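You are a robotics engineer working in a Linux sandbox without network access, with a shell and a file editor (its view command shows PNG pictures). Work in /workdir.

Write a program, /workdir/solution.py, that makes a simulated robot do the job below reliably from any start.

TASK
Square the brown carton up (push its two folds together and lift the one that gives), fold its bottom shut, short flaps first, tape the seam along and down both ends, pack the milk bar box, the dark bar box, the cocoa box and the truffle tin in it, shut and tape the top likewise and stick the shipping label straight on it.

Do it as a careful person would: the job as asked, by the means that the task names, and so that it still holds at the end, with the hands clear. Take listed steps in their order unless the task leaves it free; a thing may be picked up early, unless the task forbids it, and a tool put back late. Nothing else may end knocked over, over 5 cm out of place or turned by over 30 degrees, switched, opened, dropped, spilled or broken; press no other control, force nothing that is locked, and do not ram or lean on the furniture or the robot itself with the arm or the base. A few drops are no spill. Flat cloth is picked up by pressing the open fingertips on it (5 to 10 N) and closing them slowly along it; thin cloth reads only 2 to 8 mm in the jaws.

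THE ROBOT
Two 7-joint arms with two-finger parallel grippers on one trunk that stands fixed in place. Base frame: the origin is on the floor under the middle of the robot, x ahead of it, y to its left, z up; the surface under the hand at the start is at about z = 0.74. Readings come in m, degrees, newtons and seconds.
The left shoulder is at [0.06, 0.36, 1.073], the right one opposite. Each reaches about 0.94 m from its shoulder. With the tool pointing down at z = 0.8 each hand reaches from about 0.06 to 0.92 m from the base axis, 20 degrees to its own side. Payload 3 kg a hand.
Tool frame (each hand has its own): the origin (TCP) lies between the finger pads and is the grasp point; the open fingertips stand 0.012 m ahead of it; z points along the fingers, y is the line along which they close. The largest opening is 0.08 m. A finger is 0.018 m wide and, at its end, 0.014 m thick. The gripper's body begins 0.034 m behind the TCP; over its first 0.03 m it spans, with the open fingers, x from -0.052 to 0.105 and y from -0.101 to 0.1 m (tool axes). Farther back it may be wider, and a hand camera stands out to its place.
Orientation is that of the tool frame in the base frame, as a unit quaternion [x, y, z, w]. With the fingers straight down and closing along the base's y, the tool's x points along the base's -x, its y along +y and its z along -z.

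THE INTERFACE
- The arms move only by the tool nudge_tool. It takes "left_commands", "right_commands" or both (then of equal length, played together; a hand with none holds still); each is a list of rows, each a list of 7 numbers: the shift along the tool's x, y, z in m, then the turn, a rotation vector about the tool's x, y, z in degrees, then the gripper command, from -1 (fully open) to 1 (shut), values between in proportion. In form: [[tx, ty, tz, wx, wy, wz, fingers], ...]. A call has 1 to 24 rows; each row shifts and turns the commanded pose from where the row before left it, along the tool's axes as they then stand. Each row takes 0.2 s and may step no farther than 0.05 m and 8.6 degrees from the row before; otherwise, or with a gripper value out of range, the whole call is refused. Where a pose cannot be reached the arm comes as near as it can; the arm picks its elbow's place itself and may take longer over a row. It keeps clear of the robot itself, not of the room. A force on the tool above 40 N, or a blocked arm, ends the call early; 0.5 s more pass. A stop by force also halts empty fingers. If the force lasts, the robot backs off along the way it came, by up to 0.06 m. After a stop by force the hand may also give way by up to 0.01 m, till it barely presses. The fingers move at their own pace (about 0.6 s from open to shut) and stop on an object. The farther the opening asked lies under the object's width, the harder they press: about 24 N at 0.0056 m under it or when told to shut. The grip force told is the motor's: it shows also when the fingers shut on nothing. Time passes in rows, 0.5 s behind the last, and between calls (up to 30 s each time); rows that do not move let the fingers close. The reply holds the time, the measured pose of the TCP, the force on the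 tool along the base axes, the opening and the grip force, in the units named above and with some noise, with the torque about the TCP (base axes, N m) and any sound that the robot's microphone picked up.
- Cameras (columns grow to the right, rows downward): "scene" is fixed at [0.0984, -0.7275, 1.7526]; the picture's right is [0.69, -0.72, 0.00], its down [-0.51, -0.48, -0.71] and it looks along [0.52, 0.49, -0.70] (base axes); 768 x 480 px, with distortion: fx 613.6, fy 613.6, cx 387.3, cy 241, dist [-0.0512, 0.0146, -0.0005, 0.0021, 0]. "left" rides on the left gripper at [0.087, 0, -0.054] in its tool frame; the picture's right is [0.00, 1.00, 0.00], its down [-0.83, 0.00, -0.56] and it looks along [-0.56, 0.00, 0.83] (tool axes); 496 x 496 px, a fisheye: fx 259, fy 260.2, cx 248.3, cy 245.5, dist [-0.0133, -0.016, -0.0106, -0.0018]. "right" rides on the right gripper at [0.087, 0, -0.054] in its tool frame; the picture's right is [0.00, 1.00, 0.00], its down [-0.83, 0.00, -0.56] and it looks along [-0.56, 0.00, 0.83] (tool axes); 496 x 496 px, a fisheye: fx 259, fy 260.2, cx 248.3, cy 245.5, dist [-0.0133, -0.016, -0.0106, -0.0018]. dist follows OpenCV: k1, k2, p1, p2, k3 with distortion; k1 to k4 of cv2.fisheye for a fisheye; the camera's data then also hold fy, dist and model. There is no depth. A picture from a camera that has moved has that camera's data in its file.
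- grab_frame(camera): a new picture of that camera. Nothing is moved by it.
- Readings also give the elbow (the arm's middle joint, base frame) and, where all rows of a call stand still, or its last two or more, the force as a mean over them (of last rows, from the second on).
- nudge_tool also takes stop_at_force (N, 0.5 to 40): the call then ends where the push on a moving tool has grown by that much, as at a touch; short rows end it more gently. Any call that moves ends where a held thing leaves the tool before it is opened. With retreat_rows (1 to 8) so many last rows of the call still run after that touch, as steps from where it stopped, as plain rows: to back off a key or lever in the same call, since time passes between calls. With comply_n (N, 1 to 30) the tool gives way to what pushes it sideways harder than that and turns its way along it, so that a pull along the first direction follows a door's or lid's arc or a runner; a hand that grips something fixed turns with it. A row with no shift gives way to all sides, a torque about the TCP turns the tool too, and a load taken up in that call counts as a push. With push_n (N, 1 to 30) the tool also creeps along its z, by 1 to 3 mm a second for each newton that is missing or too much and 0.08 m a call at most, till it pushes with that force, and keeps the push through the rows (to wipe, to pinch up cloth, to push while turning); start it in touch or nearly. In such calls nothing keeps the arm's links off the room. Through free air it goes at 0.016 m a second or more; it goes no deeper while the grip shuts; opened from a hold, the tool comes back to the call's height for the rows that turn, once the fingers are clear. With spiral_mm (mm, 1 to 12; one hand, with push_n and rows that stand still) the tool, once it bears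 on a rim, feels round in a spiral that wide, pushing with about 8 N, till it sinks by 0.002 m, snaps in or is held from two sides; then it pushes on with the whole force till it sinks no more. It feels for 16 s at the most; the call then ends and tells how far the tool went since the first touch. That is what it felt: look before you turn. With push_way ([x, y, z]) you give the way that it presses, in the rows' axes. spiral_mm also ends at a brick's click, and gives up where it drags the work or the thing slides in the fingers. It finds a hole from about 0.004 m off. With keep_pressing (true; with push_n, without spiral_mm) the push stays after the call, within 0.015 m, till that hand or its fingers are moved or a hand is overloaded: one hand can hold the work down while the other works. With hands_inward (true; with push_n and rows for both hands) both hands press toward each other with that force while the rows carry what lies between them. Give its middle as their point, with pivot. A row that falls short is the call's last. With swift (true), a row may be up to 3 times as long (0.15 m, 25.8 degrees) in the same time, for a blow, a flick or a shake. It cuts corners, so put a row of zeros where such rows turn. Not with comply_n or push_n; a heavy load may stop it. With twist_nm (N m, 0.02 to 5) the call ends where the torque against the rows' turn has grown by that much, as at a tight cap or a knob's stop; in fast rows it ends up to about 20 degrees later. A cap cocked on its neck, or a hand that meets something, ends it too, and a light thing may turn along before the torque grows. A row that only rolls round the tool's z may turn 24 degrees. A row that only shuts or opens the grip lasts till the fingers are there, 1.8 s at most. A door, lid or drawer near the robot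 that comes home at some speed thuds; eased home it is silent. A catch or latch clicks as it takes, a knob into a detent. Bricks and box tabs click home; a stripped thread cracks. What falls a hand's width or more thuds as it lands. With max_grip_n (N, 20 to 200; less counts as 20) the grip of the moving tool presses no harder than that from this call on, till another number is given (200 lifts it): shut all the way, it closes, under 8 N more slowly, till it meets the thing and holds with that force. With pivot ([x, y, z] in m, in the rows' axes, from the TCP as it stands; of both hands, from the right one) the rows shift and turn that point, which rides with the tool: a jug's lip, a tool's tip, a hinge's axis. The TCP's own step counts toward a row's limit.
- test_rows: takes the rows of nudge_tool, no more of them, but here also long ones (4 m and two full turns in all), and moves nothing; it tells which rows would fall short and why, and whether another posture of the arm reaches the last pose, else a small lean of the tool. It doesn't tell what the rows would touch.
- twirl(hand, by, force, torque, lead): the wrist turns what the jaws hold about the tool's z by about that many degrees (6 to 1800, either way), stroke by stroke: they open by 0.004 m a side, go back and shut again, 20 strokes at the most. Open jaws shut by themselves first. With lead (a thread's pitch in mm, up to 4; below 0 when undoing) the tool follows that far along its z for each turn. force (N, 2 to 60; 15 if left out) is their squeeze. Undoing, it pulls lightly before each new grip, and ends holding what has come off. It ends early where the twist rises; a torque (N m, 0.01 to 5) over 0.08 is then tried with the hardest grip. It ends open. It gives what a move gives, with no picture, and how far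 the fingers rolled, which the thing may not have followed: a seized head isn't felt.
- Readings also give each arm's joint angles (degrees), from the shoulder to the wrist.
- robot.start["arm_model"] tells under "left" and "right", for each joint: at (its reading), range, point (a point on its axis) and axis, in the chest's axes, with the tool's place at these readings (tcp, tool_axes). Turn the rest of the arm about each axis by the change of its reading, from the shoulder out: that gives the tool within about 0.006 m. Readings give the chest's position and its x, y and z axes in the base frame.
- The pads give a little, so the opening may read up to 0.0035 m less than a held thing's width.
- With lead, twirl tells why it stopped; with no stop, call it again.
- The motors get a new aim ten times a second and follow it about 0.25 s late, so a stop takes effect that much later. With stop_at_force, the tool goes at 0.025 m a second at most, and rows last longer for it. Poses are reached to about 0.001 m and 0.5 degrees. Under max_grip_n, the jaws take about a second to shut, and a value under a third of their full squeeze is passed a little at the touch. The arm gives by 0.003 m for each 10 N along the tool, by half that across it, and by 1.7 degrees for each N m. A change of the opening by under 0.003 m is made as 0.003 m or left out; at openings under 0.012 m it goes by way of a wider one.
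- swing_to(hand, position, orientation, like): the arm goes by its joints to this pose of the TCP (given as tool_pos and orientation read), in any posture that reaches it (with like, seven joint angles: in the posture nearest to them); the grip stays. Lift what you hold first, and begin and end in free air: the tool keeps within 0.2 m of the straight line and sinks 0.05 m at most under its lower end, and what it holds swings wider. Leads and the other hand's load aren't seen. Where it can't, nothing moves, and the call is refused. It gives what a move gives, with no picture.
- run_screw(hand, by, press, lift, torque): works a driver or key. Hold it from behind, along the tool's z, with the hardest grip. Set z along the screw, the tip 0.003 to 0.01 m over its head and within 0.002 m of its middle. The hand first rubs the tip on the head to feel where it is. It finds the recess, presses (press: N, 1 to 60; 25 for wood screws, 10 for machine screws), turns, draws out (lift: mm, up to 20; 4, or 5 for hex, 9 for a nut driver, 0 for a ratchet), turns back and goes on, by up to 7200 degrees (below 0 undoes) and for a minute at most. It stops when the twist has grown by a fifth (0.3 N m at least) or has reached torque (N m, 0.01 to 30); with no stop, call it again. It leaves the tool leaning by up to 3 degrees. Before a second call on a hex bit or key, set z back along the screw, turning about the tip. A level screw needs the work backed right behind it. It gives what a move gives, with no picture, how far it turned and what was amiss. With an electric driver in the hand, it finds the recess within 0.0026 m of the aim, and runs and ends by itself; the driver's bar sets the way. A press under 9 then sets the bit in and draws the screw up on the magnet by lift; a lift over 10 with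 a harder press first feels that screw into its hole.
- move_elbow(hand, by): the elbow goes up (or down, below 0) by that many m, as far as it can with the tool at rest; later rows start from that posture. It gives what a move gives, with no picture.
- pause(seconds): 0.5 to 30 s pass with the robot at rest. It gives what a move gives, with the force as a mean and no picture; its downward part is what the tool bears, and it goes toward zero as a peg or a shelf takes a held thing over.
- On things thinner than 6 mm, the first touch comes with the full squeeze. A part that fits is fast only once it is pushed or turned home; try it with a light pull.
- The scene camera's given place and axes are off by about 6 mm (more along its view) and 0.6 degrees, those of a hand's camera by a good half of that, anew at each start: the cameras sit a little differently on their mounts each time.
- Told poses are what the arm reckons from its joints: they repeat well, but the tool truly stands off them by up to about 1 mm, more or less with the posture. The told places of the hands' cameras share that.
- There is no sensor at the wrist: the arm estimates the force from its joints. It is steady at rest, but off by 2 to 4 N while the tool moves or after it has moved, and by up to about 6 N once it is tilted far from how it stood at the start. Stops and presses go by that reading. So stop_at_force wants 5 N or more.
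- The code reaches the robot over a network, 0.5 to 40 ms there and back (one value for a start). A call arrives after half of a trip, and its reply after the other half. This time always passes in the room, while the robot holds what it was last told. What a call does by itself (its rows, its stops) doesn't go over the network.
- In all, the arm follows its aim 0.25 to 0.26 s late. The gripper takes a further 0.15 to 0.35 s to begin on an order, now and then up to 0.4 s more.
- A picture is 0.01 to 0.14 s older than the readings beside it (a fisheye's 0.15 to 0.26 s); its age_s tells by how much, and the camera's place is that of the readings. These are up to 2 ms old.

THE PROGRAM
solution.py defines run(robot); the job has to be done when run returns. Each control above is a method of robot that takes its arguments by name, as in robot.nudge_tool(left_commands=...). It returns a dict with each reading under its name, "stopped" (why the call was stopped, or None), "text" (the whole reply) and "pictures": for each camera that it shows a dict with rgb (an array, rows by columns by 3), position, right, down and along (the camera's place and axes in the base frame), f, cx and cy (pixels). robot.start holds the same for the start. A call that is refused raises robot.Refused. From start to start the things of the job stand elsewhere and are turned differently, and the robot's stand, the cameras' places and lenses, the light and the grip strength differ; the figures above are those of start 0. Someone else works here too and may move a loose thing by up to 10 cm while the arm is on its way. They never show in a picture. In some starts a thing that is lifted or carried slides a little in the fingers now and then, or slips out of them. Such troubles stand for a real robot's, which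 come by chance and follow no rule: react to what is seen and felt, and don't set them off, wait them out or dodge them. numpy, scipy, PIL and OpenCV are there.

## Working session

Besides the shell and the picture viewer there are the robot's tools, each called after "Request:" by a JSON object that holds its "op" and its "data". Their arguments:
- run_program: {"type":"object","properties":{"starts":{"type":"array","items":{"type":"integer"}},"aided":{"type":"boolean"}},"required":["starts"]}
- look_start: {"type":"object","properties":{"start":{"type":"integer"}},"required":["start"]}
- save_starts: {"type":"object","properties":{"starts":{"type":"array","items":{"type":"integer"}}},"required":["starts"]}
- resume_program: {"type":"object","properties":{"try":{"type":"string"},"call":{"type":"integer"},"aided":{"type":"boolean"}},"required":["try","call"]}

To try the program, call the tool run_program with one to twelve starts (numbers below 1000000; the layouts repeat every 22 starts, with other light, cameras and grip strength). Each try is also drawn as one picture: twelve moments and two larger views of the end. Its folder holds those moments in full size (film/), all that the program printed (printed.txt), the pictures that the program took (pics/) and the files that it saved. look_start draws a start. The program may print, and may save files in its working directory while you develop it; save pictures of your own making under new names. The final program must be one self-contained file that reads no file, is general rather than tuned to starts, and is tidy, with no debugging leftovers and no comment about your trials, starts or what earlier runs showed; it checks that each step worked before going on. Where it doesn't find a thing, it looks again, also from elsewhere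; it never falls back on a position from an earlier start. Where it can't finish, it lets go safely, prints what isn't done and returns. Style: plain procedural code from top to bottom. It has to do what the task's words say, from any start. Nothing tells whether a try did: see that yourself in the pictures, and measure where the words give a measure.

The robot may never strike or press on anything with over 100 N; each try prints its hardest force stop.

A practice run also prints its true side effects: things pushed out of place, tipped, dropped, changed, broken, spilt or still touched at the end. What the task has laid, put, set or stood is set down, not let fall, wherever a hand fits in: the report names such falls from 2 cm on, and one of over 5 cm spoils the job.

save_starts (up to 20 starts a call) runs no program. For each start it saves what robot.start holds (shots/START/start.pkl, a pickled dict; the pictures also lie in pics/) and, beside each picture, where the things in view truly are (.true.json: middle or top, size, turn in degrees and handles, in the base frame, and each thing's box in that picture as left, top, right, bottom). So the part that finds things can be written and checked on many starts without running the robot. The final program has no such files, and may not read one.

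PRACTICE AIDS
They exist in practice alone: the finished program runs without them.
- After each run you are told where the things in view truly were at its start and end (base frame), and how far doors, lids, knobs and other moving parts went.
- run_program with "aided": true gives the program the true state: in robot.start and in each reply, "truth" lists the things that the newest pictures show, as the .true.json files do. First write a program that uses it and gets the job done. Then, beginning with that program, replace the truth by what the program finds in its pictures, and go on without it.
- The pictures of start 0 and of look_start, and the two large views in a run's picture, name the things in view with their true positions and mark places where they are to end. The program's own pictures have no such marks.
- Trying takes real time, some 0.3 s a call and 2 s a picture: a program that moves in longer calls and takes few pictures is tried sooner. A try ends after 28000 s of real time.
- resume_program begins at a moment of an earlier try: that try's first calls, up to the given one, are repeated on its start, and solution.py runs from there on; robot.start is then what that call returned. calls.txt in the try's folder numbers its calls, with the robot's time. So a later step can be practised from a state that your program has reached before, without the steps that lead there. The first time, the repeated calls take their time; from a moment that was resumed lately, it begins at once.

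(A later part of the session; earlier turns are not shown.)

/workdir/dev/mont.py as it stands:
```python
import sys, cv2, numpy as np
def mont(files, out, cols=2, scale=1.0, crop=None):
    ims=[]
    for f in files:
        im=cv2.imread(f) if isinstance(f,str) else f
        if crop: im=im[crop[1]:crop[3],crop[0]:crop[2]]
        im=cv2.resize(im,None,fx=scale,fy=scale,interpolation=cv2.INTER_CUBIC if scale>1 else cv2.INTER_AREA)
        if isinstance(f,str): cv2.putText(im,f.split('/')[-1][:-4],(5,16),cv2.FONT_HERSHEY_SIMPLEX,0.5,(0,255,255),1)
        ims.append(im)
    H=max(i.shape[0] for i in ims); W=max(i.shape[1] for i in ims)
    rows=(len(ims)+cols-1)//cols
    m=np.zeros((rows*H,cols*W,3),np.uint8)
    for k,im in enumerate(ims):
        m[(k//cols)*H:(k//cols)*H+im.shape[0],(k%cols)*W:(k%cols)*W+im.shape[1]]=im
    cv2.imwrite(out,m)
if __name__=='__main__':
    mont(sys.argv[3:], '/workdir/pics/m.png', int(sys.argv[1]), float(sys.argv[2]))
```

```bash
cd /workdir; sed -n 420,810p src/job.py
```

```text
    for hand, pose, like in zip(HANDS, wide, ((18, 60, 13, 66, 61, 68, -119), (-9, 22, 2, 128, 89, 61, -147))):
        travel(hand, shifted(backed(pose, 0.02), 0.2 * Z), like=like)
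    go_both(wide)
    go_both(clamp(0, lift=0), step=0.004)
    log('clamp', dev('left'), dev('right'))  # DEV
    go_both(clamp(0), step=0.005)
    go_both(*[clamp(angle) for angle in span(0, 180, 4.5)])
    go_both(*[clamp(180, tilt=tilt) for tilt in span(-10, -25, 2)])
    go_both(clamp(180, lift=0.001, tilt=-25), step=0.004)
    go_both(clamp(180, -0.02, 0.001, -25), step=0.005)
    go_both([backed(S['aim'][hand], 0.04) for hand in HANDS])
    S['ceiling'] = 0.2
    look_at_box(place=TURNED_PLACE, floored=True, flaps=vec(0, 0, 0, 0))


def open_top():
    """Bring the carton to where the left hand can fill it and bend its top flaps outward."""
    def pair(angle, out=0.0):
        return [flap_push(side, angle, lean, 0.055, out, -1) for side, lean in ((-X, 22), (X, 0))]

    pinch_long_flaps()
    slide_by_flaps(PACK_PLACE, S['box']['a'])
    splay_long_flaps(vec(62, 80))
    look_at_box()
    approach(pair(0, 0.012), 0.05)
    go_both(pair(0, 0.012), step=0.02)
    go_both(*[pair(angle) for angle in span(0, -90, 6)])
    go_both(*[pair(angle) for angle in span(-90, -30, 10)])
    look_at_box(flaps=np.r_[-44, -44, S['box']['flaps'][2:]])


# ---------------------------------------------------------------- the goods

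GOOD_TINTS = {'milk bar box': 'green', 'dark bar box': 'blue', 'cocoa box': 'orange', 'truffle tin': 'red'}
GOODS = tuple(GOOD_TINTS)
# How each is packed: the grasp's pitch and place on it, then its place, droop and roll in the carton.
PACKING = {'milk bar box': (29, -0.021, 0.034, vec(0.061, -0.016, 0.0072), 13, 18),
           'dark bar box': (29, -0.021, 0.034, vec(-0.061, -0.016, 0.0072), 13, -18),
           'cocoa box': (34, -0.031, 0.034, vec(0, -0.011, 0.0036), 24, 0),
           'truffle tin': (20, 0.0, 0.031, vec(0, -0.007, 0.0396), 0, 0)}


def half_size(name):
    return vec(0.0285, 0.0285, 0.0185) if 'tin' in name else vec(0.045, 0.026, 0.018)


def block(low, high, pitch=0.012):
    """Points all over the faces of a block."""
    grid = np.stack(np.meshgrid(*[span(a, b, pitch) for a, b in zip(low, high)]), -1).reshape(-1, 3)
    return grid[((grid == low) | (grid == high)).any(1)]


def hand_points(opening):
    parts = [block((-0.02, -0.101, -0.1), (0.02, 0.101, -0.034), 0.02), block((-0.052, -0.016, -0.078), (-0.028, 0.016, -0.042)),
             block((0.069, -0.013, -0.082), (0.105, 0.013, -0.048)), block((-0.045, -0.045, -0.2), (0.045, 0.045, -0.107), 0.03)]
    for z in span(-0.034, 0.012, 0.008):
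        out = opening / 2 + np.interp(z, [-0.02, -0.006, 0.012], [0.026, 0.017, 0.014])
        parts.append([(x, side * y, z) for x in (-0.01, 0.01) for y in (opening / 2, out) for side in (1, -1)])
    return np.vstack(parts)


def clearance(points, solids):
    """The least distance of the points from the solids, each a frame with half sizes."""
    least = 1.0
    for (p, R), half in solids:
        over = np.abs((points - p) @ R) - half
        least = min(least, (np.linalg.norm(np.maximum(over, 0), axis=1) + np.minimum(over.max(1), 0)).min())
    return least


def solids_near(name, goods, carton):
    """What the hand has to keep clear of at a good: the other goods, the feeder and the open carton."""
    solids = [(upright(place, TABLE + 0.018), half_size(other)) for other, place in goods.items() if other != name]
    label = upright(S['label'])
    solids += [(shifted(label, label[1] @ vec(0.026, 0, 0.0375)), vec(0.06, 0.06, 0.0375)),
               (shifted(label, 0.07 * Z), vec(0.06, 0.04, 0.008))]
    if carton is not None:
        frame = upright(carton)
        solids += [(shifted(frame, 0.053 * Z), vec(0.114, 0.079, 0.053)),
                   (shifted(frame, 0.138 * Z), vec(0.112, 0.116, 0.034)), (shifted(frame, 0.13 * Z), vec(0.168, 0.076, 0.03))]
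    return solids


def grasp_on(pitch, along, height, roll=0, yaw=0):
    return on((np.zeros(3), rot(Z, yaw)), (vec(along, 0, height), rot(X, roll) @ rot(Y, -pitch) @ np.diag([1.0, -1, -1])))


def grasp_yaws(name):
    return range(0, 360, 20 if 'tin' in name else 180)


def packing_grasps(name):
    return [grasp_on(*PACKING[name][:3], yaw=yaw) for yaw in grasp_yaws(name)]


def moving_grasps(name):
    return [grasp_on(pitch, along, height, roll, yaw) for height, roll in ((0.027, 0), (0.034, 0), (0.034, 9), (0.034, -9))
            for pitch in (0, 25) for along in ((0,) if 'tin' in name else (0, -0.02, 0.02)) for yaw in grasp_yaws(name)]


def grasp_room(name, pose, solids):
    points = hand_points(2 * half_size(name)[1] + 0.016) @ pose[1].T + pose[0]
    return clearance(np.vstack([points, points + 0.04 * Z, points + 0.09 * Z]), solids)


def best_grasp(name, place, grasps, solids):
    """The grasp with the most room and the least twist of the wrist that the left arm reaches, or None."""
    poses = [on(upright(place), grasp) for grasp in grasps]
    rooms = [min(grasp_room(name, pose, solids), 0.012) for pose in poses]
    for i in sorted(range(len(grasps)), key=lambda i: (-rooms[i], abs(natural('left', poses[i])[6] + 30) // 50)):
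        if rooms[i] > 0.003 and all(posture('left', shifted(poses[i], up * Z)) is not None for up in (0, 0.22)):
            return grasps[i]
    return None


def outline(name, place):
    half = half_size(name)
    frame = upright(place)
    return block((-half[0], -half[1], 0.017), (half[0], half[1], 0.019)) @ frame[1].T + frame[0]


def lies_well(name, goods, carton):
    """Is this good out of the way of the work on the carton, and can it be taken for packing?"""
    return (outline(name, goods[name])[:, 1].min() > 0.0
            and best_grasp(name, goods[name], packing_grasps(name), solids_near(name, goods, carton)) is not None)


def obstacles(name, carton):
    """What a good has to keep clear of: the carton, flat while its place is None, and all that the hand has to."""
    flat = [(on(upright(S['flat']), (vec(0, -0.075, 0.018), np.eye(3))), vec(0.127, 0.185, 0.02))] if carton is None else []
    return solids_near(name, S['goods'], carton) + flat


def fits(name, place, solids, gap):
    rim, (near, left) = outline(name, place), S['edges']
    return rim[:, 0].min() > near + 0.01 and rim[:, 1].max() < left - 0.01 and clearance(rim, solids) > gap


def free_place(name, grasp, carton):
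    """The nearest place where this good, held by this grasp, can be set down and lies well."""
    goods, (near, left) = S['goods'], S['edges']
    solids = obstacles(name, carton)
    others = [other for other in goods if other != name and lies_well(other, goods, PACK_PLACE)]
    places = [vec(x, y, goods[name][2] + yaw) for x in span(near + 0.04, 0.86, 0.025) for y in span(0.06, left - 0.04, 0.025)
              for yaw in range(-150, 181, 30)]
    for place in sorted(places, key=lambda p: np.linalg.norm(p[:2] - goods[name][:2]) + 4e-4 * abs(p[2] - goods[name][2])):
        after = {**goods, name: place}
        if (fits(name, place, solids, 0.02) and grasp_room(name, on(upright(place), grasp), solids) > 0.005
                and lies_well(name, after, PACK_PLACE) and best_grasp(name, place, [grasp], solids) is not None
                and all(lies_well(other, after, PACK_PLACE) for other in others)):
            return place
    return None


def slide_out(name, carton):
    """Drag a good that the jaws cannot get round, under the fingertips, to where they can."""
    start, solids = S['goods'][name], obstacles(name, carton)
    gap = min(0.006, clearance(outline(name, start), solids) - 0.001)
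    points = hand_points(0.02)
    presses = [grasp_on(0, 0, 0.048, yaw=yaw) for yaw in (90, 270)]
    for far in span(0.03, 0.12, 0.015):
        for bearing in range(0, 360, 20):
            way = [start + k * vec(cos(bearing), sin(bearing), 0) for k in span(0, far, 0.015)]
            if not all(fits(name, place, solids, gap) for place in way[1:]):
                continue
            if grasp_room_at_best(name, way[-1], solids) < 0.01:
                continue
            for press in presses:
                poses = [on(upright(place), press) for place in way]
                if (all(clearance(points @ R.T + p, solids) > 0.003 for p, R in poses)
                        and all(posture('left', pose) is not None for pose in (poses[0], poses[-1]))):
                    log('slide', name, start, '->', way[-1])  # DEV
                    S['jaws']['left'] = 0.02
                    travel('left', at_height(poses[0], TABLE + S['ceiling'] + 0.06))
                    go_one('left', shifted(poses[0], 0.015 * Z), step=0.03)
                    if not go_one('left', shifted(poses[0], -0.008 * Z), touch=6):
                        height = S['at']['left'][0][2] - 0.003
                        go_one('left', at_height(poses[0], height), at_height(poses[-1], height), step=0.008)
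                    S['goods'][name] = way[-1]
                    rise('left')
                    look_at_goods()
                    return True
    return False


def grasp_room_at_best(name, place, solids):
    grasp = best_grasp(name, place, moving_grasps(name), solids)
    return 0 if grasp is None else grasp_room(name, on(upright(place), grasp), solids)


def take_good(name, grasp):
    """Take a good off the table; False if it is not where it was, or is not caught."""
    width = 2 * half_size(name)[1]
    pose = on(upright(S['goods'][name]), grasp)
    S['jaws']['left'] = width + 0.016
    travel('left', at_height(pose, TABLE + S['ceiling'] + 0.06))
    go_one('left', shifted(pose, 0.04 * Z), step=0.03)
    seen = find_good([picture('left')], name, S['goods'][name])
    moved, S['goods'][name] = np.abs(seen - S['goods'][name]), seen
    if moved[:2].max() < 0.006 and moved[2] < 6:
        pose = on(upright(seen), grasp)
        if go_one('left', shifted(pose, 0.03 * Z), pose, touch=8):
            set_jaws(left=0)
            if abs(reading('left', 'finger_gap') - width) < 0.004:
                return True
            set_jaws(left=width + 0.016)
    rise('left')
    return False


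def move_good(name, carton=None):
    """Set a good down where it lies well; False if there is no way to do so now."""
    grasp = best_grasp(name, S['goods'][name], moving_grasps(name), obstacles(name, carton))
    place = None if grasp is None else free_place(name, grasp, carton)
    log('move', name, S['goods'][name], '->', place)  # DEV
    if place is None:
        return False
    if take_good(name, grasp):
        pose = on(upright(place), grasp)
        rise('left')
        travel('left', at_height(pose, S['aim']['left'][0][2]))
        go_one('left', shifted(pose, 0.012 * Z), step=0.03)
        go_one('left', shifted(pose, -0.001 * Z), touch=8)
        set_jaws(left=2 * half_size(name)[1] + 0.014)
        S['goods'][name] = place
        rise('left')
    look_at_goods()
    return True


def goods_view():
    travel('left', camera_pose(vec(0.71, 0.12, TABLE), 0, 22, 0.4))
    return picture('left')


def look_at_goods():
    views = [goods_view()]
    S['goods'] = {name: find_good(views, name, place) for name, place in S['goods'].items()}


def make_room():
    """Move the goods that lie where the carton is worked on, or too near to be taken beside it."""
    for _ in range(10):
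        astray = [name for name in GOODS if not lies_well(name, S['goods'], PACK_PLACE)]
        if not any(move_good(name) for name in astray) and not any(slide_out(name, None) for name in astray):
            break
    log('astray', astray)  # DEV
    if S['gun'][1] > -0.575:
        take_gun()
        lay_gun(vec(S['gun'][0], -0.63, 0))


def packing_pose(name, raised):
    """The hand's pose with the good at its place in the carton; raised, it is nearer the middle and more upright."""
    pitch, along, height, spot, droop, roll = PACKING[name]
    lowest = half_size(name)[0] * sin(droop) + half_size(name)[1] * abs(sin(roll)) * cos(droop)
    spot = spot * vec(np.interp(raised, [0.01, 0.04, 0.15], [1, 0.9, 0.6]), 1, 1) + (lowest + raised - 0.0522) * Z
    R = rot(Z, -90) @ rot(Y, np.interp(raised, [0.06, 0.15], [droop, 5])) @ rot(X, np.interp(raised, [0.04, 0.15], [roll, max(roll, 3)]))
    return on(on(box_frame(), (spot, R)), grasp_on(pitch, along, height))


def pack(name):
    for _ in range(5):
        look_at_goods()
        grasp = best_grasp(name, S['goods'][name], packing_grasps(name), solids_near(name, S['goods'], S['box']['place']))
        if grasp is None:
            if not move_good(name, S['box']['place']) and not slide_out(name, S['box']['place']):
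                break
        elif take_good(name, grasp):
            rise('left')
            above = at_height(packing_pose(name, 0.15), TABLE + 0.235)
            travel('left', (vec(0.62, 0.1, TABLE + 0.3), above[1]))
            go_one('left', above)
            go_one('left', packing_pose(name, 0.06), packing_pose(name, 0.04), packing_pose(name, 0.01), step=0.02)
            ok = go_one('left', packing_pose(name, -0.001), touch=6)
            picture('left'); log('placed', name, ok, dev('left'), TRUTH[name]['centre'], TRUTH[name]['tilt'], tflaps())  # DEV
            set_jaws(left=2 * half_size(name)[1] + 0.01)
            go_one('left', packing_pose(name, 0.04), packing_pose(name, 0.06), above, step=0.03)
            del S['goods'][name]
            picture('left'); log('   ', TRUTH[name]['centre'], TRUTH[name]['tilt'])  # DEV
            look_at_box()
            return
    raise Trouble('the %s could not be packed' % name)


# ---------------------------------------------------------------- the label

def label_pinch(frame, along, up, pitch):
    """The left hand's pose at the near end of the label, whose frame is given, pitched down toward it."""
    return on(frame, (vec(along, 0, up), axes(vec(cos(pitch), 0, -sin(pitch)), vec(sin(pitch), 0, cos(pitch)))))


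def take_label():
    """Pinch the end that hangs over the feeder and peel the label off."""
    frame = upright(S['label'], TABLE + 0.075)
    S['jaws']['left'] = 0.03
    travel('left', label_pinch(frame, -0.13, 0.2, 40), like=(45, 25, -35, 118, -25, 0, -45))
    go_one('left', label_pinch(frame, -0.09, 0.007, 40))
    settle('left')
    go_one('left', label_pinch(frame, -0.051, 0.007, 40), step=0.01)
    S['jaws']['left'] = 0.018
    go_one('left', label_pinch(frame, -0.041, 0.02, 40), step=0.002)
    set_jaws(left=0)
    go_one('left', label_pinch(frame, -0.036, 0.067, 40), label_pinch(frame, -0.03, 0.12, 40), step=0.005)
    go_one('left', label_pinch(frame, -0.06, 0.17, 40))


def stick_label():
    """Lay the label along the left long flap, pin its far end, let go of the near one and press all of it on."""
    def dab(along, height, lean=0):
        R = rot(Y, lean) @ axes(-Z, -Y)
        return on(frame, (vec(along, 0, height + 0.009 * sin(lean)) - 0.012 * R[:, 2], R))

    take_label()
    frame = on(box_frame(), (vec(0, 0.036, 0.0528), np.eye(3)))
    go_one('left', label_pinch(frame, -0.011, 0.13, 40))
    settle('left')
    go_one('left', *[label_pinch(frame, *way) for way in ((-0.011, 0.08, 40), (-0.028, 0.06, 45), (-0.039, 0.033, 50))], step=0.005)
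    S['jaws']['right'] = 0.04
    travel('right', shifted(dab(0.05, 0.1, 10), -0.2 * frame[1][:, 1]))
    go_one('right', dab(0.06, 0.05, 12), dab(0.04, 0.01, 12), step=0.03)
    go_one('right', dab(0.04, -0.005, 12), step=0.003)
    set_jaws(left=0.02)
    go_one('left', label_pinch(frame, -0.055, 0.033, 50), step=0.004)
    go_one('left', label_pinch(frame, -0.09, 0.04, 50), step=0.004)
    go_one('left', shifted(label_pinch(frame, -0.1, 0.06, 50), 0.2 * frame[1][:, 1]))
    stand_by('left')
    go_one('right', dab(0.04, 0.008, 12), dab(0.03, 0.03))
    for along in span(0.028, -0.046, 0.019):
        go_one('right', dab(along, 0.012), dab(along, -0.005), dab(along, -0.005), dab(along, 0.012), step=0.004)
    look_at_box()
    log(TRUTH['shipping label']['centre'], TRUTH['shipping label']['yaw'], TRUTH['shipping label']['foot_top_z'])  # DEV


# ---------------------------------------------------------------- the job

def survey():
    views = {hand: [] for hand in HANDS}
    for hand, side in zip(HANDS, (1, -1)):
        go_one(hand, at_height(S['aim'][hand], max(1.05, S['aim'][hand][0][2])))
    for hand, side, target in (('right', -1, vec(0.76, -0.42, TABLE)), ('left', 1, vec(0.74, 0.1, TABLE))):
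        for bearing, tilt in ((50, 30), (-55, 45), (0, 48), (0, 15)):
            travel(hand, camera_pose(target, side * bearing, tilt, 0.42))
            views[hand].append(picture(hand))
    calibrate(views)
    S['edges'] = find_edges(views['left'][-1])
    S['flat'] = find_flat(views['right'])
    S['gun'] = S['gun_home'] = find_gun(views['right'])
    S['label'] = find_label(views['left'])
    S['goods'] = {name: find_good(views['left'], name) for name in GOODS}


def pop_open():
    open_flat(place_flat(), 0.0165)


def square_up():
    place, a = find_lying(watch(vec(*LYING_PLACE[:2], TABLE + 0.05) - 0.05 * Y), (LYING_PLACE, 41))
    log('lying', place, a)  # DEV
    stand_up(place, a)
    look_at_box()


def square():
    set_square()
    look_at_box()


def bring_back():
    pinch_long_flaps()
    slide_by_flaps(SHUT_PLACE, S['box']['a'], -S['box']['flaps'][2:])
    release_flaps()
    look_at_box()


STEPS = [survey, make_room, pop_open, square_up, square, fold_short_flaps, fold_long_flaps, tape_seam, turn_over, open_top,
         *[(lambda name=name: pack(name)) for name in GOODS], fold_short_flaps, bring_back, fold_long_flaps, tape_seam, stick_label]


def run(robot):
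    S.update(robot=robot, at={}, heard='', ceiling=0.08, chest=vec(*robot.start['chest position']), jaws=dict(left=0.08, right=0.08))
    S['model'] = {hand: {key: np.array(value) for key, value in (robot.start.get('arm_model') or MODEL)[hand].items()} for hand in HANDS}
    note(robot.start)
    S['aim'] = dict(S['at'])
    dev_run(STEPS)
```

```bash
cd /workdir; cat src/vision.py; cat src/truthfind.py src/devlog.py src/devrun.py src/mk.py src/dry.py
```

```text
# ---------------------------------------------------------------- pictures

# A colour's hue and its spread in degrees, its least saturation, and a mix of red, green and blue that shows its edges.
TINTS = {'board': (60, 28, 0.2, (1, 0, -1)), 'orange': (55, 22, 0.55, (1, 0, -1)), 'green': (116, 25, 0.45, (0, 1, -1)),
         'blue': (-95, 35, 0.25, (-0.5, -0.5, 1)), 'red': (0, 24, 0.45, (1, -0.5, -0.5))}


def grid(*ranges):
    return np.stack(np.meshgrid(*ranges, indexing='ij'), -1).reshape(-1, len(ranges))


def placed(frame, points):
    return points @ frame[1].T + frame[0]


def brick(low, high):
    return grid(*zip(low, high))


def drum(x, y, radius, low, high):
    return np.array([(x + radius * cos(a), y + radius * sin(a), z) for a in range(0, 360, 18) for z in (low, high)])


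def eye(view):
    """The camera's true pose: the told one, corrected for how it sits on its mount."""
    return on(view['pose'], S['mounts'][view['hand']])


def project(view, points):
    p, R = eye(view)
    d = (points - p) @ R
    radius = np.hypot(d[..., 0], d[..., 1]) + 1e-9
    angle = np.minimum(np.arctan2(radius, d[..., 2]), 1.3)
    scale = angle * np.polyval([*view['dist'][::-1], 1], angle ** 2) / radius
    return d[..., :2] * scale[..., None] * view['focus'] + view['centre']


def sample(image, pixels):
    return map_coordinates(image, [pixels[..., 1], pixels[..., 0]], order=1)


def rim(view, solid):
    """The corners, in order, that make up a convex solid's outline."""
    p = eye(view)[0]
    along = unit(solid.mean(0) - p)
    d = (solid - p) @ axes(along, np.cross(along, vec(0.3, 0.5, 0.81)))
    return cv2.convexHull((1000 * d[:, :2] / np.maximum(d[:, 2:], 0.005)).astype(np.float32), returnPoints=False)[:, 0]


def paint(view, solids):
    image = np.zeros(view['rgb'].shape[:2], np.uint8)
    for solid in solids:
        loop = solid[rim(view, solid)]
        loop = loop[:, None] + (np.roll(loop, -1, 0) - loop)[:, None] * np.linspace(0, 0.8, 5)[:, None]
        cv2.fillPoly(image, [np.round(project(view, loop.reshape(-1, 3)) * 16).astype(np.int32)], 1, shift=4)
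    return image.astype(np.float32)


def make_view(hand, shot, tool, opening):
    """A picture with its colours set against the table's grey and the hand's own parts masked."""
    rgb = shot['rgb'].astype(np.float32)
    view = {'hand': hand, 'rgb': rgb, 'focus': vec(shot['f'], shot['fy']), 'centre': vec(shot['cx'], shot['cy']), 'dist': shot['dist'],
            'pose': (vec(*shot['position']), np.column_stack([shot['right'], shot['down'], shot['along']])), 'tints': {}}
    own = [brick((-0.02, -0.101, -0.06), (0.02, 0.101, -0.033))]
    for side in (1, -1):
        inner = side * (opening / 2 - 0.001)
        own += [np.vstack([brick((-0.01, inner, -0.008), (0.01, inner + side * 0.016, 0.013)),
                           brick((-0.011, inner + side * 0.008, -0.034), (0.011, inner + side * 0.028, -0.02))])]
    rows, columns = np.indices(rgb.shape[:2])
    lit = np.hypot(columns - shot['cx'], rows - shot['cy']) < 1.03 * shot['f']
    hidden = cv2.dilate(paint(view, [placed(tool, solid) for solid in own]), np.ones((5, 5)))
    view['free'] = (lit & (hidden == 0) & (np.cumsum(hidden, 0) < 60)).astype(np.float32)
    pixels = project(view, grid(span(0.6, 0.95, 0.01), span(-0.8, 0.25, 0.01), [TABLE]))
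    table = np.column_stack([sample(rgb[..., i], pixels) for i in range(3)])[sample(view['free'], pixels) > 0.9] + 1
    chroma = -np.diff(np.log(table))
    centre = np.zeros(2)
    for limit in (0.3, 0.12, 0.06):
        near = np.linalg.norm(chroma - centre, axis=1)
        near = near <= max(limit, np.quantile(near, 0.1))
        centre = np.median(chroma[near], 0)
    view['rgb'] = rgb / (np.median(table[near, 1]) * np.exp(vec(centre[0], 0, -centre[1]))).astype(np.float32)
    return view


def picture(hand):
    call('pause', seconds=0.5)
    shot = call('grab_frame', camera=hand)['pictures'][hand]
    return make_view(hand, shot, S['at'][hand], float(reading(hand, 'finger_gap')))


def tinted(view, tint):
    """Where a view has this colour, and a signal whose steepest fall marks the colour's edge."""
    if tint not in view['tints']:
        rgb = cv2.GaussianBlur(view['rgb'], (0, 0), 0.8)
        if tint == 'white':
            signal = cv2.morphologyEx(rgb.min(2), cv2.MORPH_CLOSE, np.ones((5, 5)))
            mask = signal > 1.3
        else:
            hue, spread, least, mix = TINTS[tint]
            a, b = np.moveaxis(-np.diff(np.log(rgb + 0.05)), 2, 0)
            mask = (np.hypot(a, b) > least) & (a * cos(hue) + b * sin(hue) > np.hypot(a, b) * cos(spread))
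            signal = rgb @ np.float32(mix)
        view['tints'][tint] = mask * view['free'], signal
    return view['tints'][tint]


# ---------------------------------------------------------------- fitting shapes to pictures

def match_edges(view, tint, solids, reach):
    """Points on the solids' common outline, each with its normal and the colour's edge that lies on it, if any."""
    ends, shares, first = [], [], 0
    corners = np.vstack(solids)
    pixels = project(view, corners)
    zoom = max(1, 0.35 / np.linalg.norm(corners.mean(0) - view['pose'][0]))
    for solid in solids:
        loop = first + rim(view, solid)
        for i, j in zip(loop, np.roll(loop, -1)):
            count = int(np.linalg.norm(pixels[i] - pixels[j]) / (4 * zoom) + 0.6)
            ends += [(i, j)] * count
            shares += [(k + 0.5) / count for k in range(count)]
        first += len(solid)
    mix = np.zeros((len(ends), len(corners)))
    ends, shares = np.array(ends, int).reshape(-1, 2), np.array(shares)
    mix[np.arange(len(ends))[:, None], ends] = np.column_stack([1 - shares, shares])
    at = project(view, mix @ corners)
    along = unit(project(view, mix @ corners + 0.01 * (corners[ends[:, 1]] - corners[ends[:, 0]])) - at + 1e-9)
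    normal = zoom * np.column_stack([along[:, 1], -along[:, 0]])
    shown = (sample(paint(view, solids), at + 2.5 * normal) < 0.3) & (
        sample(view['free'], at[:, None] + vec(-3, 3)[:, None] * normal[:, None]).min(1) > 0.9)
    mix, at, normal = mix[shown], at[shown], normal[shown]
    steps = np.arange(-reach - 4, reach + 4.1, 0.5)
    mask, signal = (sample(image, at[:, None] + steps[:, None] * normal[:, None]) for image in tinted(view, tint))
    fall = np.maximum(signal[:, :-4] - signal[:, 4:], 0)
    merit = fall[:, 6:-6] * (mask[:, 4:-12] + mask[:, 7:-9] > 0.8) * (mask[:, 16:] < 0.5) / (1 + (steps[8:-8] / reach) ** 2)
    window = merit.argmax(1)[:, None] + 6 + np.arange(-3, 4)
    weights = np.take_along_axis(fall, window, 1) ** 2 + 1e-9
    offset = (weights * steps[window + 2]).sum(1) / weights.sum(1)
    found = merit.max(1, initial=0) > 0.025
    return mix[found], normal[found] / zoom ** 2, (at + offset[:, None] * normal)[found], len(at)


def fit(views, tint, shape, start, slack, reaches=(10, 5, 3)):
    """Adjust a shape's parameters until its outline lies on the colour's edges; also returns the share that does."""
    def misses(x):
        corners = np.vstack(shape(x))
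        return np.concatenate([((project(view, mix @ corners) - target) * normal).sum(1)
                               for view, (mix, normal, target, _) in zip(views, matches)])

    x = start
    for reach in reaches:
        matches = [match_edges(view, tint, shape(x), reach) for view in views]
        x = least_squares(lambda x: np.r_[misses(x), (x - start) / slack], x, x_scale=slack, f_scale=reach / 4,
                          loss='soft_l1' if reach > 3 else 'cauchy', xtol=1e-5, ftol=1e-4).x
    return x, (np.abs(misses(x)) < 1.5).sum() / max(12, sum(match[3] for match in matches))


def search(views, tint, solids, places):
    """Of the places (x, y, yaw), those where the solids best fill, and do not exceed, a patch of the colour."""
    def scores(points, places):
        turn = np.exp(1j * np.radians(places[:, 2:])) * (points[:, 0] + 1j * points[:, 1])
        world = np.stack([turn.real + places[:, :1], turn.imag + places[:, 1:2], np.broadcast_to(points[:, 2], turn.shape)], -1)
        seen = coloured = 0
        for view in views:
            pixels = project(view, world)
            seen = seen + sample(view['free'], pixels).sum(1)
            coloured = coloured + sample(tinted(view, tint)[0], pixels).sum(1)
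        return coloured / np.maximum(seen, 0.3 * len(points))

    corners = np.vstack(solids)
    inner = np.vstack([0.85 * solid + 0.15 * solid.mean(0) for solid in solids] + [solid.mean(0) for solid in solids])
    outer = corners + 0.03 * unit((corners - corners.mean(0)) * vec(1, 1, 0) + 1e-9)
    places = places[np.argsort(-scores(inner[::max(1, len(inner) // 9)], places), kind='stable')[:2500]]
    ranked, best = places[np.argsort(0.5 * scores(outer, places) - scores(inner, places))], []
    while len(ranked) and len(best) < 4:
        best.append(ranked[0])
        ranked = ranked[(np.abs(ranked - ranked[0]) > (0.025, 0.025, 25)).any(1)]
    return best


def locate(views, tint, shape, guess, places, rest=(), slack=()):
    """Fit a shape at its guessed place, else wherever its colour shows among the places; None if it is not seen.

    The shape's parameters are its place and then the rest, each of which may be off by about its slack."""
    slack = np.r_[0.02, 0.02, 12, slack]
    best = (None, 0) if guess is None else fit(views, tint, shape, np.r_[guess, rest], slack)
    if best[1] < 0.75:
        for place in search(views, tint, shape(np.r_[0, 0, 0, rest]), places):
            best = max(best, fit(views, tint, shape, np.r_[place, rest], slack, (10, 8, 5, 3)), key=lambda result: result[1])
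            if best[1] > 0.75:
                break
    S['support'] = best[1]  # DEV
    return best[0] if best[1] > 0.45 else None


# ---------------------------------------------------------------- what the things look like

SIDES = (-X, X, Y, -Y)


def flap_solid(side, a, angle, end=1):
    """A flap of the carton, opened to the angle a, on the wall at that side and on its upper (1) or lower (-1) end."""
    cross = vec(cos(a), sin(a), 0)
    if side[0]:
        out = side[0] * vec(sin(a), -cos(a), 0)
        root, half = side * 0.11 + 0.0018 * out + end * 0.047 * Z, 0.0735 * cross
    else:
        out = side
        root, half = side[1] * 0.075 * cross + 0.0018 * out + end * 0.051 * Z, 0.109 * X
    along, normal = end * cos(angle) * Z - sin(angle) * out, cos(angle) * out + end * sin(angle) * Z
    return root + brick((-1, 0, -0.0018), (1, 0.075, 0.0018)) @ np.array([half, along, normal])


def carton_solids(frame, a, upper, lower):
    """The walls as one solid, and the flaps at both ends."""
    cross, out = vec(cos(a), sin(a), 0), vec(sin(a), -cos(a), 0)
    walls = [u * 0.11 * X + v * 0.075 * cross + w * Z + 0.0036 * skin
             for u, v, w in grid((1, -1), (1, -1), (0.0515, -0.0515)) for skin in (v * Y, u * out)]
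    flaps = [flap_solid(side, a, angle, end) for end, angles in ((1, upper), (-1, lower)) for side, angle in zip(SIDES, angles)]
    return [placed(frame, solid) for solid in [np.array(walls)] + flaps]


def flat_shape(x):
    """The top face of the flat carton: a short wall and a long one, with their flaps."""
    short = np.array([(u, v, np.interp(-v, [-0.11, 0.04], [0.0072, 0.0124])) for u, v in grid((-0.122, 0.122), (0.11, -0.04))])
    return [placed(upright(x), solid) for solid in (short, brick((-0.126, -0.26, 0.0124), (0.126, -0.04, 0.0125)))]


def lying_shape(x):
    return carton_solids(lying_frame(x[:3], x[3]), x[3], np.zeros(4), np.zeros(4))


def good_shape(name):
    half = half_size(name)
    solid = drum(0, 0, half[0], 0.008, half[2] - 0.001) if 'tin' in name else brick(-half, half)
    return lambda x: [placed(upright(x, TABLE + half[2]), solid)]


def gun_shape(x):
    """Its red parts: the handle and the roll's hub."""
    handle = np.vstack([brick((-0.153, -0.024, -0.014), (-0.025, -0.008, 0.014)), brick((-0.15, -0.027, -0.014), (-0.028, -0.005, 0.014)),
                        brick((-0.15, -0.024, -0.017), (-0.028, -0.008, 0.017))])
    return [placed(upright(x, TABLE + 0.029), solid) for solid in (handle, drum(0.038, 0.01, 0.0345, 0.024, 0.026))]


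def label_shape(height):
    return lambda x: [placed(upright(x, height), brick((-0.057, -0.038, 0), (0.057, 0.038, 0.0002)))]


def box_shape(floored):
    return lambda x: carton_solids(upright(x, TABLE + centre_height(floored)), x[3], x[4:], np.full(4, 90 * floored))


# ---------------------------------------------------------------- finding the things

def calibrate(views):
    """Find how a camera sits on its mount, from how the room shifts between views that were taken from one point."""
    def spots(mount):
        turn = Rotation.from_rotvec(mount[3:]).as_matrix()
        shifts = []
        for view, (seen, first, second) in zip(views[1:], tracks):
            ends = []
            for (p, R), rays in ((views[0]['pose'], first), (view['pose'], second)):
                origin, rays = p + R @ mount[:3], rays @ R @ turn.T @ R.T
                ends.append(origin[:2] - rays[:, :2] / rays[:, 2:] * (origin[2] - level[seen, None]))
            shifts.append((ends[1] - ends[0]) / (p[2] - level[seen, None]) / pitch / (1 + (first[:, :2] ** 2).sum(1, keepdims=True)))
        return np.r_[np.vstack(shifts).ravel(), 0.3 * mount / slack]

    pitch, slack = 0.004, vec(0.003, 0.003, 0.005, 0.006, 0.006, 0.006)
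    slopes = np.arange(-1.2, 1.2, pitch)
    rays = grid(slopes, slopes, [-1]).reshape(len(slopes), -1, 3)
    plans, shown = [], []
    for view in views:
        pixels = project(view, eye(view)[0] + rays)
        plan = cv2.GaussianBlur(sample(np.log(view['rgb'].mean(2) + 0.15), pixels), (0, 0), 1.2)
        plans.append(np.clip(128 + 300 * (plan - cv2.GaussianBlur(plan, (0, 0), 6)), 0, 255).astype(np.uint8))
        shown.append(cv2.erode((sample(view['free'], pixels) > 0.9).astype(np.uint8), np.ones((27, 27))))
    corners = cv2.goodFeaturesToTrack(plans[0], 500, 0.004, 10, mask=shown[0], blockSize=7)[:, 0]
    first = np.column_stack([slopes[0] + pitch * corners[:, ::-1], -np.ones(len(corners))])
    reach = views[0]['pose'][0][0] + first[:, 0] * (views[0]['pose'][0][2] - TABLE)
    level, tracks = np.where(reach > 0.55, TABLE + 0.015, 0), []
    for plan, free in zip(plans[1:], shown[1:]):
        moved, found, miss = cv2.calcOpticalFlowPyrLK(plans[0], plan, corners, None, winSize=(21, 21), maxLevel=1)
        seen = (found[:, 0] > 0) & (miss[:, 0] < 14) & (sample(free, moved) > 0) & (np.abs(reach - 0.55) > 0.03) & (reach < 0.98)
        tracks.append((seen, first[seen], first[seen] + np.pad(pitch * (moved - corners)[seen, ::-1], ((0, 0), (0, 1)))))
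    mount = np.zeros(6)
    for scale in (1.0, 0.3):
        mount = least_squares(spots, mount, x_scale=slack, loss='cauchy', f_scale=scale).x
    log('mount', views[0]['hand'], mount * [1e3, 1e3, 1e3, 57.3, 57.3, 57.3], [t[0].sum() for t in tracks], np.median(np.abs(spots(mount))))  # DEV
    S['mounts'][views[0]['hand']] = mount[:3], Rotation.from_rotvec(mount[3:]).as_matrix()


def places_in(xs, ys, yaws):
    return grid(span(*xs, 0.015), span(*ys, 0.015), yaws)


def find_flat(views, guess=None):
    return locate(views, 'board', flat_shape, guess, places_in((0.55, 0.92), (-0.42, 0.1), range(-60, 61, 8)))


def find_lying(views, place, a):
    x = locate(views, 'board', lying_shape, place, places_in((0.55, 0.85), (-0.38, -0.05), place[2] + span(-40, 40, 8)), a, 6)
    return None if x is None else (x[:3], x[3])


def likely_flaps(views, shape, x):
    """The flaps' angles that best explain the carton's colour in the views."""
    x, angles = x.copy(), span(-90, 110, 8)
    for i in range(4, 8):
        scores = -4 * np.abs(angles - x[i])
        trials = [shape(np.r_[x[:i], angle, x[i + 1:]]) for angle in angles]
        for view in views:
            gain = (2 * tinted(view, 'board')[0] - view['free']) * (1 - paint(view, trials[0][:i - 3] + trials[0][i - 2:]))
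            scores = scores + [(gain * paint(view, [solids[i - 3]])).sum() for solids in trials]
        if abs(angles[scores.argmax()] - x[i]) > 10:
            x[i] = angles[scores.argmax()]
    return x[4:]


def find_box(views, box):
    """The standing carton's place, skew and flaps, from what they are expected to be."""
    shape, slack = box_shape(box['floored']), vec(3, 6, 6, 6, 6)
    places = places_in((0.52, 0.88), (-0.4, 0.02), box['place'][2] + span(-60, 60, 10))
    x = np.r_[box['place'], box['a'], box['flaps']]
    for _ in range(2):
        found = locate(views, 'board', shape, x[:3], places, x[3:], slack)
        x = x if found is None else found
        flaps = likely_flaps(views, shape, x)
        if (flaps == x[4:]).all():
            break
        x[4:] = flaps
    return None if found is None else dict(box, place=x[:3], a=x[3], flaps=x[4:])


def find_good(views, name, guess=None):
    yaws = [0] if 'tin' in name else range(0, 180, 15)
    return locate(views, GOOD_TINTS[name], good_shape(name), guess, places_in((0.52, 1.0), (-0.25, 0.48), yaws))


def find_gun(views, guess=None):
    return locate(views, 'red', gun_shape, guess, places_in((0.58, 0.98), (-0.85, -0.3), range(-72, 73, 6)))


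def find_label(views, guess=None):
    return locate(views, 'white', label_shape(TABLE + 0.075), guess, places_in((0.74, 1.0), (-0.15, 0.35), range(-60, 61, 10)))


def picture(hand):
    view = call('grab_frame', camera=hand)['pictures'][hand]
    return view and dict(view, hand=hand, tool=S['at'].get(hand), jaws=S['jaws'].get(hand))


def calibrate(views):
    pass


def find_edges(view):
    return 0.575, 0.27


def find_flat(views):
    l, k = vec(*fresh('brown carton left wall')['centre']), vec(*fresh('brown carton back wall')['centre'])
    d = unit((l - k)[:2])
    return vec(*(k[:2] + d * 0.1499), math.degrees(math.atan2(-d[0], d[1])))


def fresh(name):
    if S['reply']['time_s'] - TRUTH[name]['t'] > 12:
        log('STALE', name)
    return TRUTH[name]


def find_lying(views, guess):
    t = fresh('brown carton')
    return vec(*t['centre'][:2], t['yaw'] + 90), TRUTH['brown carton left wall']['now']


def find_box(views, guess):
    t, k = fresh('brown carton'), fresh('brown carton back wall')
    c = (vec(*t['centre']) + vec(*k['centre'])) / 2
    log('carton', c, t['yaw'], t['tilt'], tflaps())
    return dict(guess, place=vec(c[0], c[1], (t['yaw'] + 90) % 180 - 90), a=180 - k['now'])


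def find_good(views, name, guess=None):
    t = fresh(name)
    return vec(*t['centre'][:2], t['yaw'])


def find_gun(views, guess=None):
    t = TRUTH['red tape gun']
    return vec(*t['centre'][:2], t['yaw'])


def find_label(views, guess=None):
    t = TRUTH['shipping label']
    return vec(*t['centre'][:2], (t['yaw'] + 180) % 180 - 90)


def recorded(f):
    def g(*a):
        import pickle
        r = f(*a)
        with open('rec.pkl', 'ab') as fh:
            pickle.dump(dict(f=f.__name__, args=a, result=r, truth=dict(TRUTH), t=S['reply']['time_s'], call=S['calls'] - 1, phase=S.get('phase'),
                             state={k: v for k, v in S.items() if k in ('box', 'goods', 'gun', 'label', 'flat', 'edges', 'jaws', 'at')}), fh)
        return r
    return g


calibrate, find_edges, find_flat, find_lying, find_box, find_good, find_gun, find_label = map(
    recorded, (calibrate, find_edges, find_flat, find_lying, find_box, find_good, find_gun, find_label))

np.set_printoptions(precision=3, suppress=True, linewidth=170)
TRUTH = {}


def log_reply(r):
    for t in r.get('truth', []) or []:
        TRUTH[t['name']] = dict(t, t=S['reply']['time_s'])
    S['calls'] = S.get('calls', 0) + 1
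    for l in r['text'].split('\n'):
        if 'out of reach' in l or l.startswith('stopped') or ('heard' in l and 'rip' not in l):
            print('   #%d >> %s' % (S['calls'] - 1, l[:150]))
    for h in HANDS:
        if h + '_joint angles' in r and 'model' in S:
            q = np.array(r[h + '_joint angles']); rg = S['model'][h]['range']
            m = np.minimum(q - rg[:, 0], rg[:, 1] - q)
            key = (h, int(np.argmin(m)), S.get('phase'))
            if m.min() < 6 and key not in S.setdefault('warned', set()):
                S['warned'].add(key); print('   #%d LIMIT' % (S['calls'] - 1), h, np.round(q).astype(int).tolist())


def log(*a):
    print('#%d' % (S['calls'] - 1), *a)


def tflaps():
    t = S['reply']['time_s']
    sh = lambda n: ''.join('K' if w == 'back' else w[0].upper() for w in n.split()[2:4])
    return ' '.join('%s=%.0f' % (sh(n), v['now']) for n, v in sorted(TRUTH.items()) if 'now' in v and t - v['t'] < 3 and 'KW' != sh(n) != 'RW')


def dev(h, R=np.eye(3)):
    p, Q = S['aim'][h]
    return 'dp%s dr%s F%s g%.1f/%.0f' % (np.round(R.T @ (S['at'][h][0] - p) * 1000, 1), np.round(R.T @ Q @ turn_between(Q, S['at'][h][1]), 1), np.round(R.T @ reading(h, 'force')).astype(int), reading(h, 'finger_gap') * 1e3, reading(h, 'finger_force'))


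def dev_run(steps):
    import pickle, traceback
    first = 0
    if RESUME:
        first, state = pickle.loads(RESUME)
        S.update(state['S']); TRUTH.update(state['T'])
    for i, step in enumerate(steps):
        if i < first or i >= LAST:
            continue
        S['phase'] = i
        keep = {k: v for k, v in S.items() if k not in ('robot', 'reply', 'at', 'model', 'warned')}
        pickle.dump((i, {'S': keep, 'T': TRUTH}), open('state%02d.pkl' % i, 'wb'))
        log('=== step', i, step.__name__, 't=%.0f' % S['reply']['time_s'])
        try:
            step()
        except Trouble:
            print(traceback.format_exc()[-700:])
            picture('scene'); picture('left'); picture('right'); log(tflaps(), reading('left', 'joint angles'), reading('right', 'joint angles'))
            return
    keep = {k: v for k, v in S.items() if k not in ('robot', 'reply', 'at', 'model', 'warned')}
    pickle.dump((min(LAST, len(steps)), {'S': keep, 'T': TRUTH}), open('state%02d.pkl' % min(LAST, len(steps)), 'wb'))
"""mk.py truth|vision [last] [run step] [extra.py] : build solution.py"""
import sys,glob,pickle
a=sys.argv[1:]
extra=[x for x in a if x.endswith('.py')]; a=[x for x in a if not x.endswith('.py')]
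last=int(a[1]) if len(a)>1 else 99
res=b''
if len(a)>3:
    f=glob.glob('/workdir/runs/%s*/**/state%02d.pkl'%(a[2],int(a[3])),recursive=True)[0]; res=open(f,'rb').read()
    print('resume',f.split('/')[3],'call',pickle.loads(res)[1]['S']['calls']-1)
m=pickle.load(open('/workdir/shots/11/start.pkl','rb'))['arm_model']
src=lambda n:open('/workdir/src/'+n).read()
s=src('core.py')+src('devlog.py')+src('truthfind.py' if a[0]=='truth' else 'vision.py')+src('job.py')+src('devrun.py')+''.join(src(x) for x in extra)+'\nLAST = %d\nRESUME = %r\nMODEL = %r\n'%(last,res,m)
open('/workdir/solution.py','w').write(s)
compile(s,'s','exec')
"""kinematic dry run of solution.py"""
import sys,pickle,os,numpy as np,runpy,time
sys.path.insert(0,'/workdir/dev')
import kin,lay
from scipy.spatial.transform import Rotation as Rot
os.makedirs('/tmp/dry',exist_ok=True); os.chdir('/tmp/dry')
G={}; exec(compile(open('/workdir/solution.py').read(),'solution.py','exec'),G)
s=int(sys.argv[1]); st=pickle.load(open('/workdir/shots/%d/start.pkl'%s,'rb')); T=lay.truth(s)
T.setdefault('red tape gun',dict(name='red tape gun',centre=[0.78,-0.6,0.769],yaw=0))
T.setdefault('brown carton',dict(name='brown carton',centre=[0.72,-0.2,0.769],yaw=-90))
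class R:
    class Refused(Exception): pass
    def __init__(s):
        s.q={h:np.array(st[h+'_joint angles']) for h in('left','right')}; s.p={h:(np.array(st[h+'_tool_pos']),Rot.from_quat(st[h+'_orientation']).as_matrix()) for h in s.q}
        s.g={h:0.08 for h in s.q}; s.t=0; s.start=dict(s.rep(),**{k:st[k] for k in('arm_model','chest position')},truth=list(T.values())); s.n=0
    def rep(s,text='heard: rip snap'):
        r=dict(stopped=None,text='heard: rip',time_s=s.t)
        for h in s.q: r.update({h+'_tool_pos':s.p[h][0].tolist(),h+'_orientation':Rot.from_matrix(s.p[h][1]).as_quat().tolist(),h+'_force':[0,0,0],h+'_wrist_torque':[0,0,0],h+'_finger_gap':s.g[h],h+'_finger_force':0,h+'_joint angles':s.q[h].tolist()})
        return r
    def nudge_tool(s,**k):
        for h in s.q:
            for r in k.get(h+'_commands',[]):
                assert np.linalg.norm(r[:3])<=0.05 and np.linalg.norm(r[3:6])<=8.6
                p,Q=s.p[h]; s.p[h]=(p+Q@r[:3],Q@Rot.from_rotvec(np.radians(r[3:6])).as_matrix()); s.t+=0.2
                q,e=kin.ik(h,*s.p[h],s.q[h],it=30,margin=1); 
                if e>0.002: 
                    f=sys._getframe(1); n=[]
                    while f and len(n)<6: n.append('%s:%d'%(f.f_code.co_name,f.f_lineno)); f=f.f_back
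                    n=[x for x in n if x.split(':')[0] not in('call','go','go_one','go_both')][:2]
                    if (h,n)!=getattr(s,'lastw',0): print('   !! short',h,'%.3f'%e,n,np.round(s.p[h][0],3),np.round(q).astype(int).tolist())
                    s.lastw=(h,n)
                s.q[h]=q; g=(1-r[6])*0.04
                if g==0:
                    names=[];f=sys._getframe(1)
                    while f: names.append(f.f_code.co_name); loc=f.f_locals if f.f_code.co_name=='take_good' else None; g=loc['width'] if loc else g; f=f.f_back
                    g=g or (0.022 if 'take_gun' in names else 0.0032)
                s.g[h]=g
        return s.rep()
    def swing_to(s,hand,position,orientation,like): s.q[hand]=np.array(like); return s.rep()
    def pause(s,seconds): return s.rep()
    def grab_frame(s,camera): return dict(stopped=None,text='',pictures={camera:None})
flats=[0]
def ff(v):
    flats[0]+=1; t=T['brown carton']
    return np.array([*t['centre'][:2],t['yaw']+90]) if flats[0]<3 else G['FLAT_PLACE']
G.update(find_flat=ff,find_lying=lambda v,g:g,find_box=lambda v,g:g)
fg=G['find_good']; G['find_good']=lambda v,n,g=None: fg(v,n) if g is None else g
G['find_edges']=lambda v:EDG.get(s,(0.54,0.36))
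EDG={8:(0.53,0.27),14:(0.53,0.33),2:(0.575,0.42)}
t=time.time(); G['run'](R()); print('cpu',time.time()-t)
```

```bash
cd /workdir; cat dev/vt.py; cat /tmp/t4.py; cat dev/lay.py; cat dev/sv.py; nproc; free -g | head -2
```

```text
"""vision test harness"""
import sys,pickle,glob,time,numpy as np,cv2
sys.path.insert(0,'/workdir/dev')
import mont
src=lambda n:open('/workdir/src/'+n).read()
G=globals(); exec(compile(src('core.py')+src('vision.py')+src('job.py'),'v','exec'),G)
from scipy.ndimage import map_coordinates
np.set_printoptions(precision=3,suppress=True,linewidth=170)
log=lambda *a:None
def recs(run):
    out=[]
    with open(glob.glob('/workdir/runs/%s*/rec.pkl'%run)[0],'rb') as f:
        while True:
            try: out.append(pickle.load(f))
            except EOFError: return out
def reset(): S['mounts']={h:(np.zeros(3),np.eye(3)) for h in HANDS}
reset()
def V(v): return make_view(v['hand'],v,v['tool'],v['jaws'])
def show(view,solids,tint,k=3,size=None,reach=3):
    px=project(view,np.vstack(solids)); c=((px.min(0)+px.max(0))/2); r=(size or (px.max(0)-px.min(0)).max()/2+14)
    k=400/(2*r); M=np.array([[k,0,200-k*c[0]],[0,k,200-k*c[1]]])
    im=np.clip(view['rgb']*120,0,255).astype(np.uint8)[:,:,::-1].copy()
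    im[view['free']==0]//=2
    im=cv2.warpAffine(im,M,(400,400),flags=cv2.INTER_CUBIC)
    mix,n,t,tot=match_edges(view,tint,solids,reach); at=project(view,mix@np.vstack(solids))
    for s in solids:
        l=s[rim(view,s)]; l=(l[:,None]+(np.roll(l,-1,0)-l)[:,None]*np.linspace(0,0.8,5)[:,None]).reshape(-1,3)
        cv2.polylines(im,[np.round((project(view,l)@M[:,:2].T+M[:,2])*16).astype(np.int32)],True,(255,255,0),1,cv2.LINE_AA,4)
    for p in t@M[:,:2].T+M[:,2]: cv2.circle(im,tuple(np.round(p*16).astype(int).tolist()),20,(255,0,255),-1,cv2.LINE_AA,4)
    return im
def out(ims,cols=3): mont.mont(ims,'/workdir/pics/m.png',cols)

def tfl(T,floored):
    n=['right top','left top','back top','front top'] if floored else ['left bottom','right bottom','back bottom','front bottom']
    return np.array([T.get('brown carton %s flap'%x,{}).get('now',np.nan) for x in n])
exec(open('/workdir/dev/vt.py').read())
K=vec(1e3,1e3,1)
for run in sys.argv[1:]:
  R=recs(run); ims=[]
  for r in R:
    f,a=r['f'],r['args']; t=time.time()
    if f=='find_box':
        vs=[V(v) for v in a[0]]; b=find_box(vs,a[1])
        print(r['call'],f,None if b is None else '%s a=%.1f/%.1f %s true %s'%(((b['place']-r['result']['place'])*K).round(1),b['a'],r['result']['a'],b['flaps'].round(),tfl(r['truth'],b['floored']).round()),'q=%.2f %.1fs'%(S['support'],time.time()-t))
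        if b: ims+= [show(v,box_shape(b['floored'])(np.r_[b['place'],b['a'],b['flaps']]),'board') for v in vs]
    elif f=='find_lying':
        x=find_lying([V(v) for v in a[0]],*a[1]); print(r['call'],f,((x[0]-r['result'][0])*K).round(1),x[1],r['result'][1],'q=%.2f %.1fs'%(S['support'],time.time()-t))
    elif f in('find_flat','find_gun','find_label','find_good'):
        x=G[f]([V(v) for v in a[0]],*a[1:])
        e=None if x is None else (x-r['result'])*K
        if e is not None: e[2]=0 if f=='find_good' and 'tin' in a[1] else (e[2]+90)%180-90
        if e is None or np.abs(e).max()>4 or S['support']<0.7 or r['call']<20: print(r['call'],f,a[1] if f=='find_good' else '',None if e is None else e.round(1),'q=%.2f %.1fs'%(S['support'],time.time()-t))
  if ims: out([cv2.resize(i,(300,300),interpolation=cv2.INTER_AREA) for i in ims[:20]],5)
import json,glob,numpy as np,cv2,math
def truth(s):
    T={}
    for f in sorted(glob.glob('/workdir/shots/%d/pics/*.true.json'%s)):
        d=json.load(open(f))
        for t in (d if isinstance(d,list) else d['things']): T[t['name']]=t
    return T
if __name__=='__main__':
    tiles=[]
    for s in range(20):
        T=truth(s); im=np.full((250,400,3),255,np.uint8)
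        px=lambda p:(int((0.45-p[1])*320),int((1.1-p[0])*320))
        def rect(c,l,w,yaw,col):
            a=math.radians(yaw); e=np.array([math.cos(a),math.sin(a)]); n=np.array([-e[1],e[0]]); c=np.array(c[:2])
            cv2.polylines(im,[np.array([px(c+e*l/2*i+n*w/2*j) for i,j in((1,1),(1,-1),(-1,-1),(-1,1))])],True,col,1,cv2.LINE_AA)
        for n,col in(('milk bar box',(0,160,0)),('dark bar box',(200,0,0)),('cocoa box',(0,130,255))):
            if n in T: rect(T[n]['centre'],.09,.052,T[n]['yaw'],col)
        if 'truffle tin' in T: cv2.circle(im,px(T['truffle tin']['centre']),9,(0,0,220),1)
        for n in T:
            if 'feeder' in n: rect(T[n]['centre'],T[n]['size'][0],T[n]['size'][1],T[n]['yaw'],(0,0,0))
        t=T.get('shipping label')
        if t: rect(t['centre'],.076,.114,t['yaw'],(160,0,160)); a=math.radians(t['yaw']+90); rect(np.array(t['centre'][:2])+0.026*np.array([math.cos(a),math.sin(a)]),.118,.12,t['yaw'],(0,0,0))
        t=T.get('brown carton',dict(centre=[9,9],yaw=0)); a=math.radians(t['yaw']); rect(np.array(t['centre'][:2])+0.075*np.array([math.cos(a),math.sin(a)]),.37,.254,t['yaw'],(40,90,140))
        t=T.get('red tape gun')
        if t: rect(t['centre'],.307,.125,t['yaw'],(0,0,150))
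        rect((0.68,-0.2),.227,.157,-20,(170,170,170))
        cv2.line(im,px((.53,.45)),px((.53,-.8)),(0,0,0),1); cv2.putText(im,str(s),(4,20),0,.6,(0,0,0),1); im[:,-1]=0; im[-1]=0
        tiles.append(im[:205])
    cv2.imwrite('/workdir/pics/m.png',np.vstack([np.hstack(tiles[i:i+4]) for i in range(0,20,4)]))
import mont,glob,cv2,sys
run=sys.argv[1]; sel=sys.argv[2]; box=[int(a) for a in sys.argv[3:6]] or [220,100,330]
f=[x for x in sorted(glob.glob('/workdir/runs/%s*/pics/*.png'%run),key=lambda x:int(x.split('/')[-1].split('_')[0]))]
f=[f[int(i)] for i in sel.split(',') if i] if ',' in sel else f[-int(sel):]
n=len(f); ims=[]
for x in f:
    im=cv2.imread(x)
    if 'scene' in x: im=im[box[1]:box[1]+box[2],box[0]:box[0]+box[2]]
    im=cv2.resize(im,(400,400),interpolation=cv2.INTER_AREA if im.shape[0]>400 else cv2.INTER_CUBIC)
    cv2.putText(im,x.split('/')[-1][:-4],(5,16),cv2.FONT_HERSHEY_SIMPLEX,0.5,(0,255,255),1)
    ims.append(im)
mont.mont(ims,'/workdir/pics/m.png',min(n,3) if n!=4 else 2)
2
               total        used        free      shared  buff/cache   available
Mem:               3           0           3           0           0           3
```

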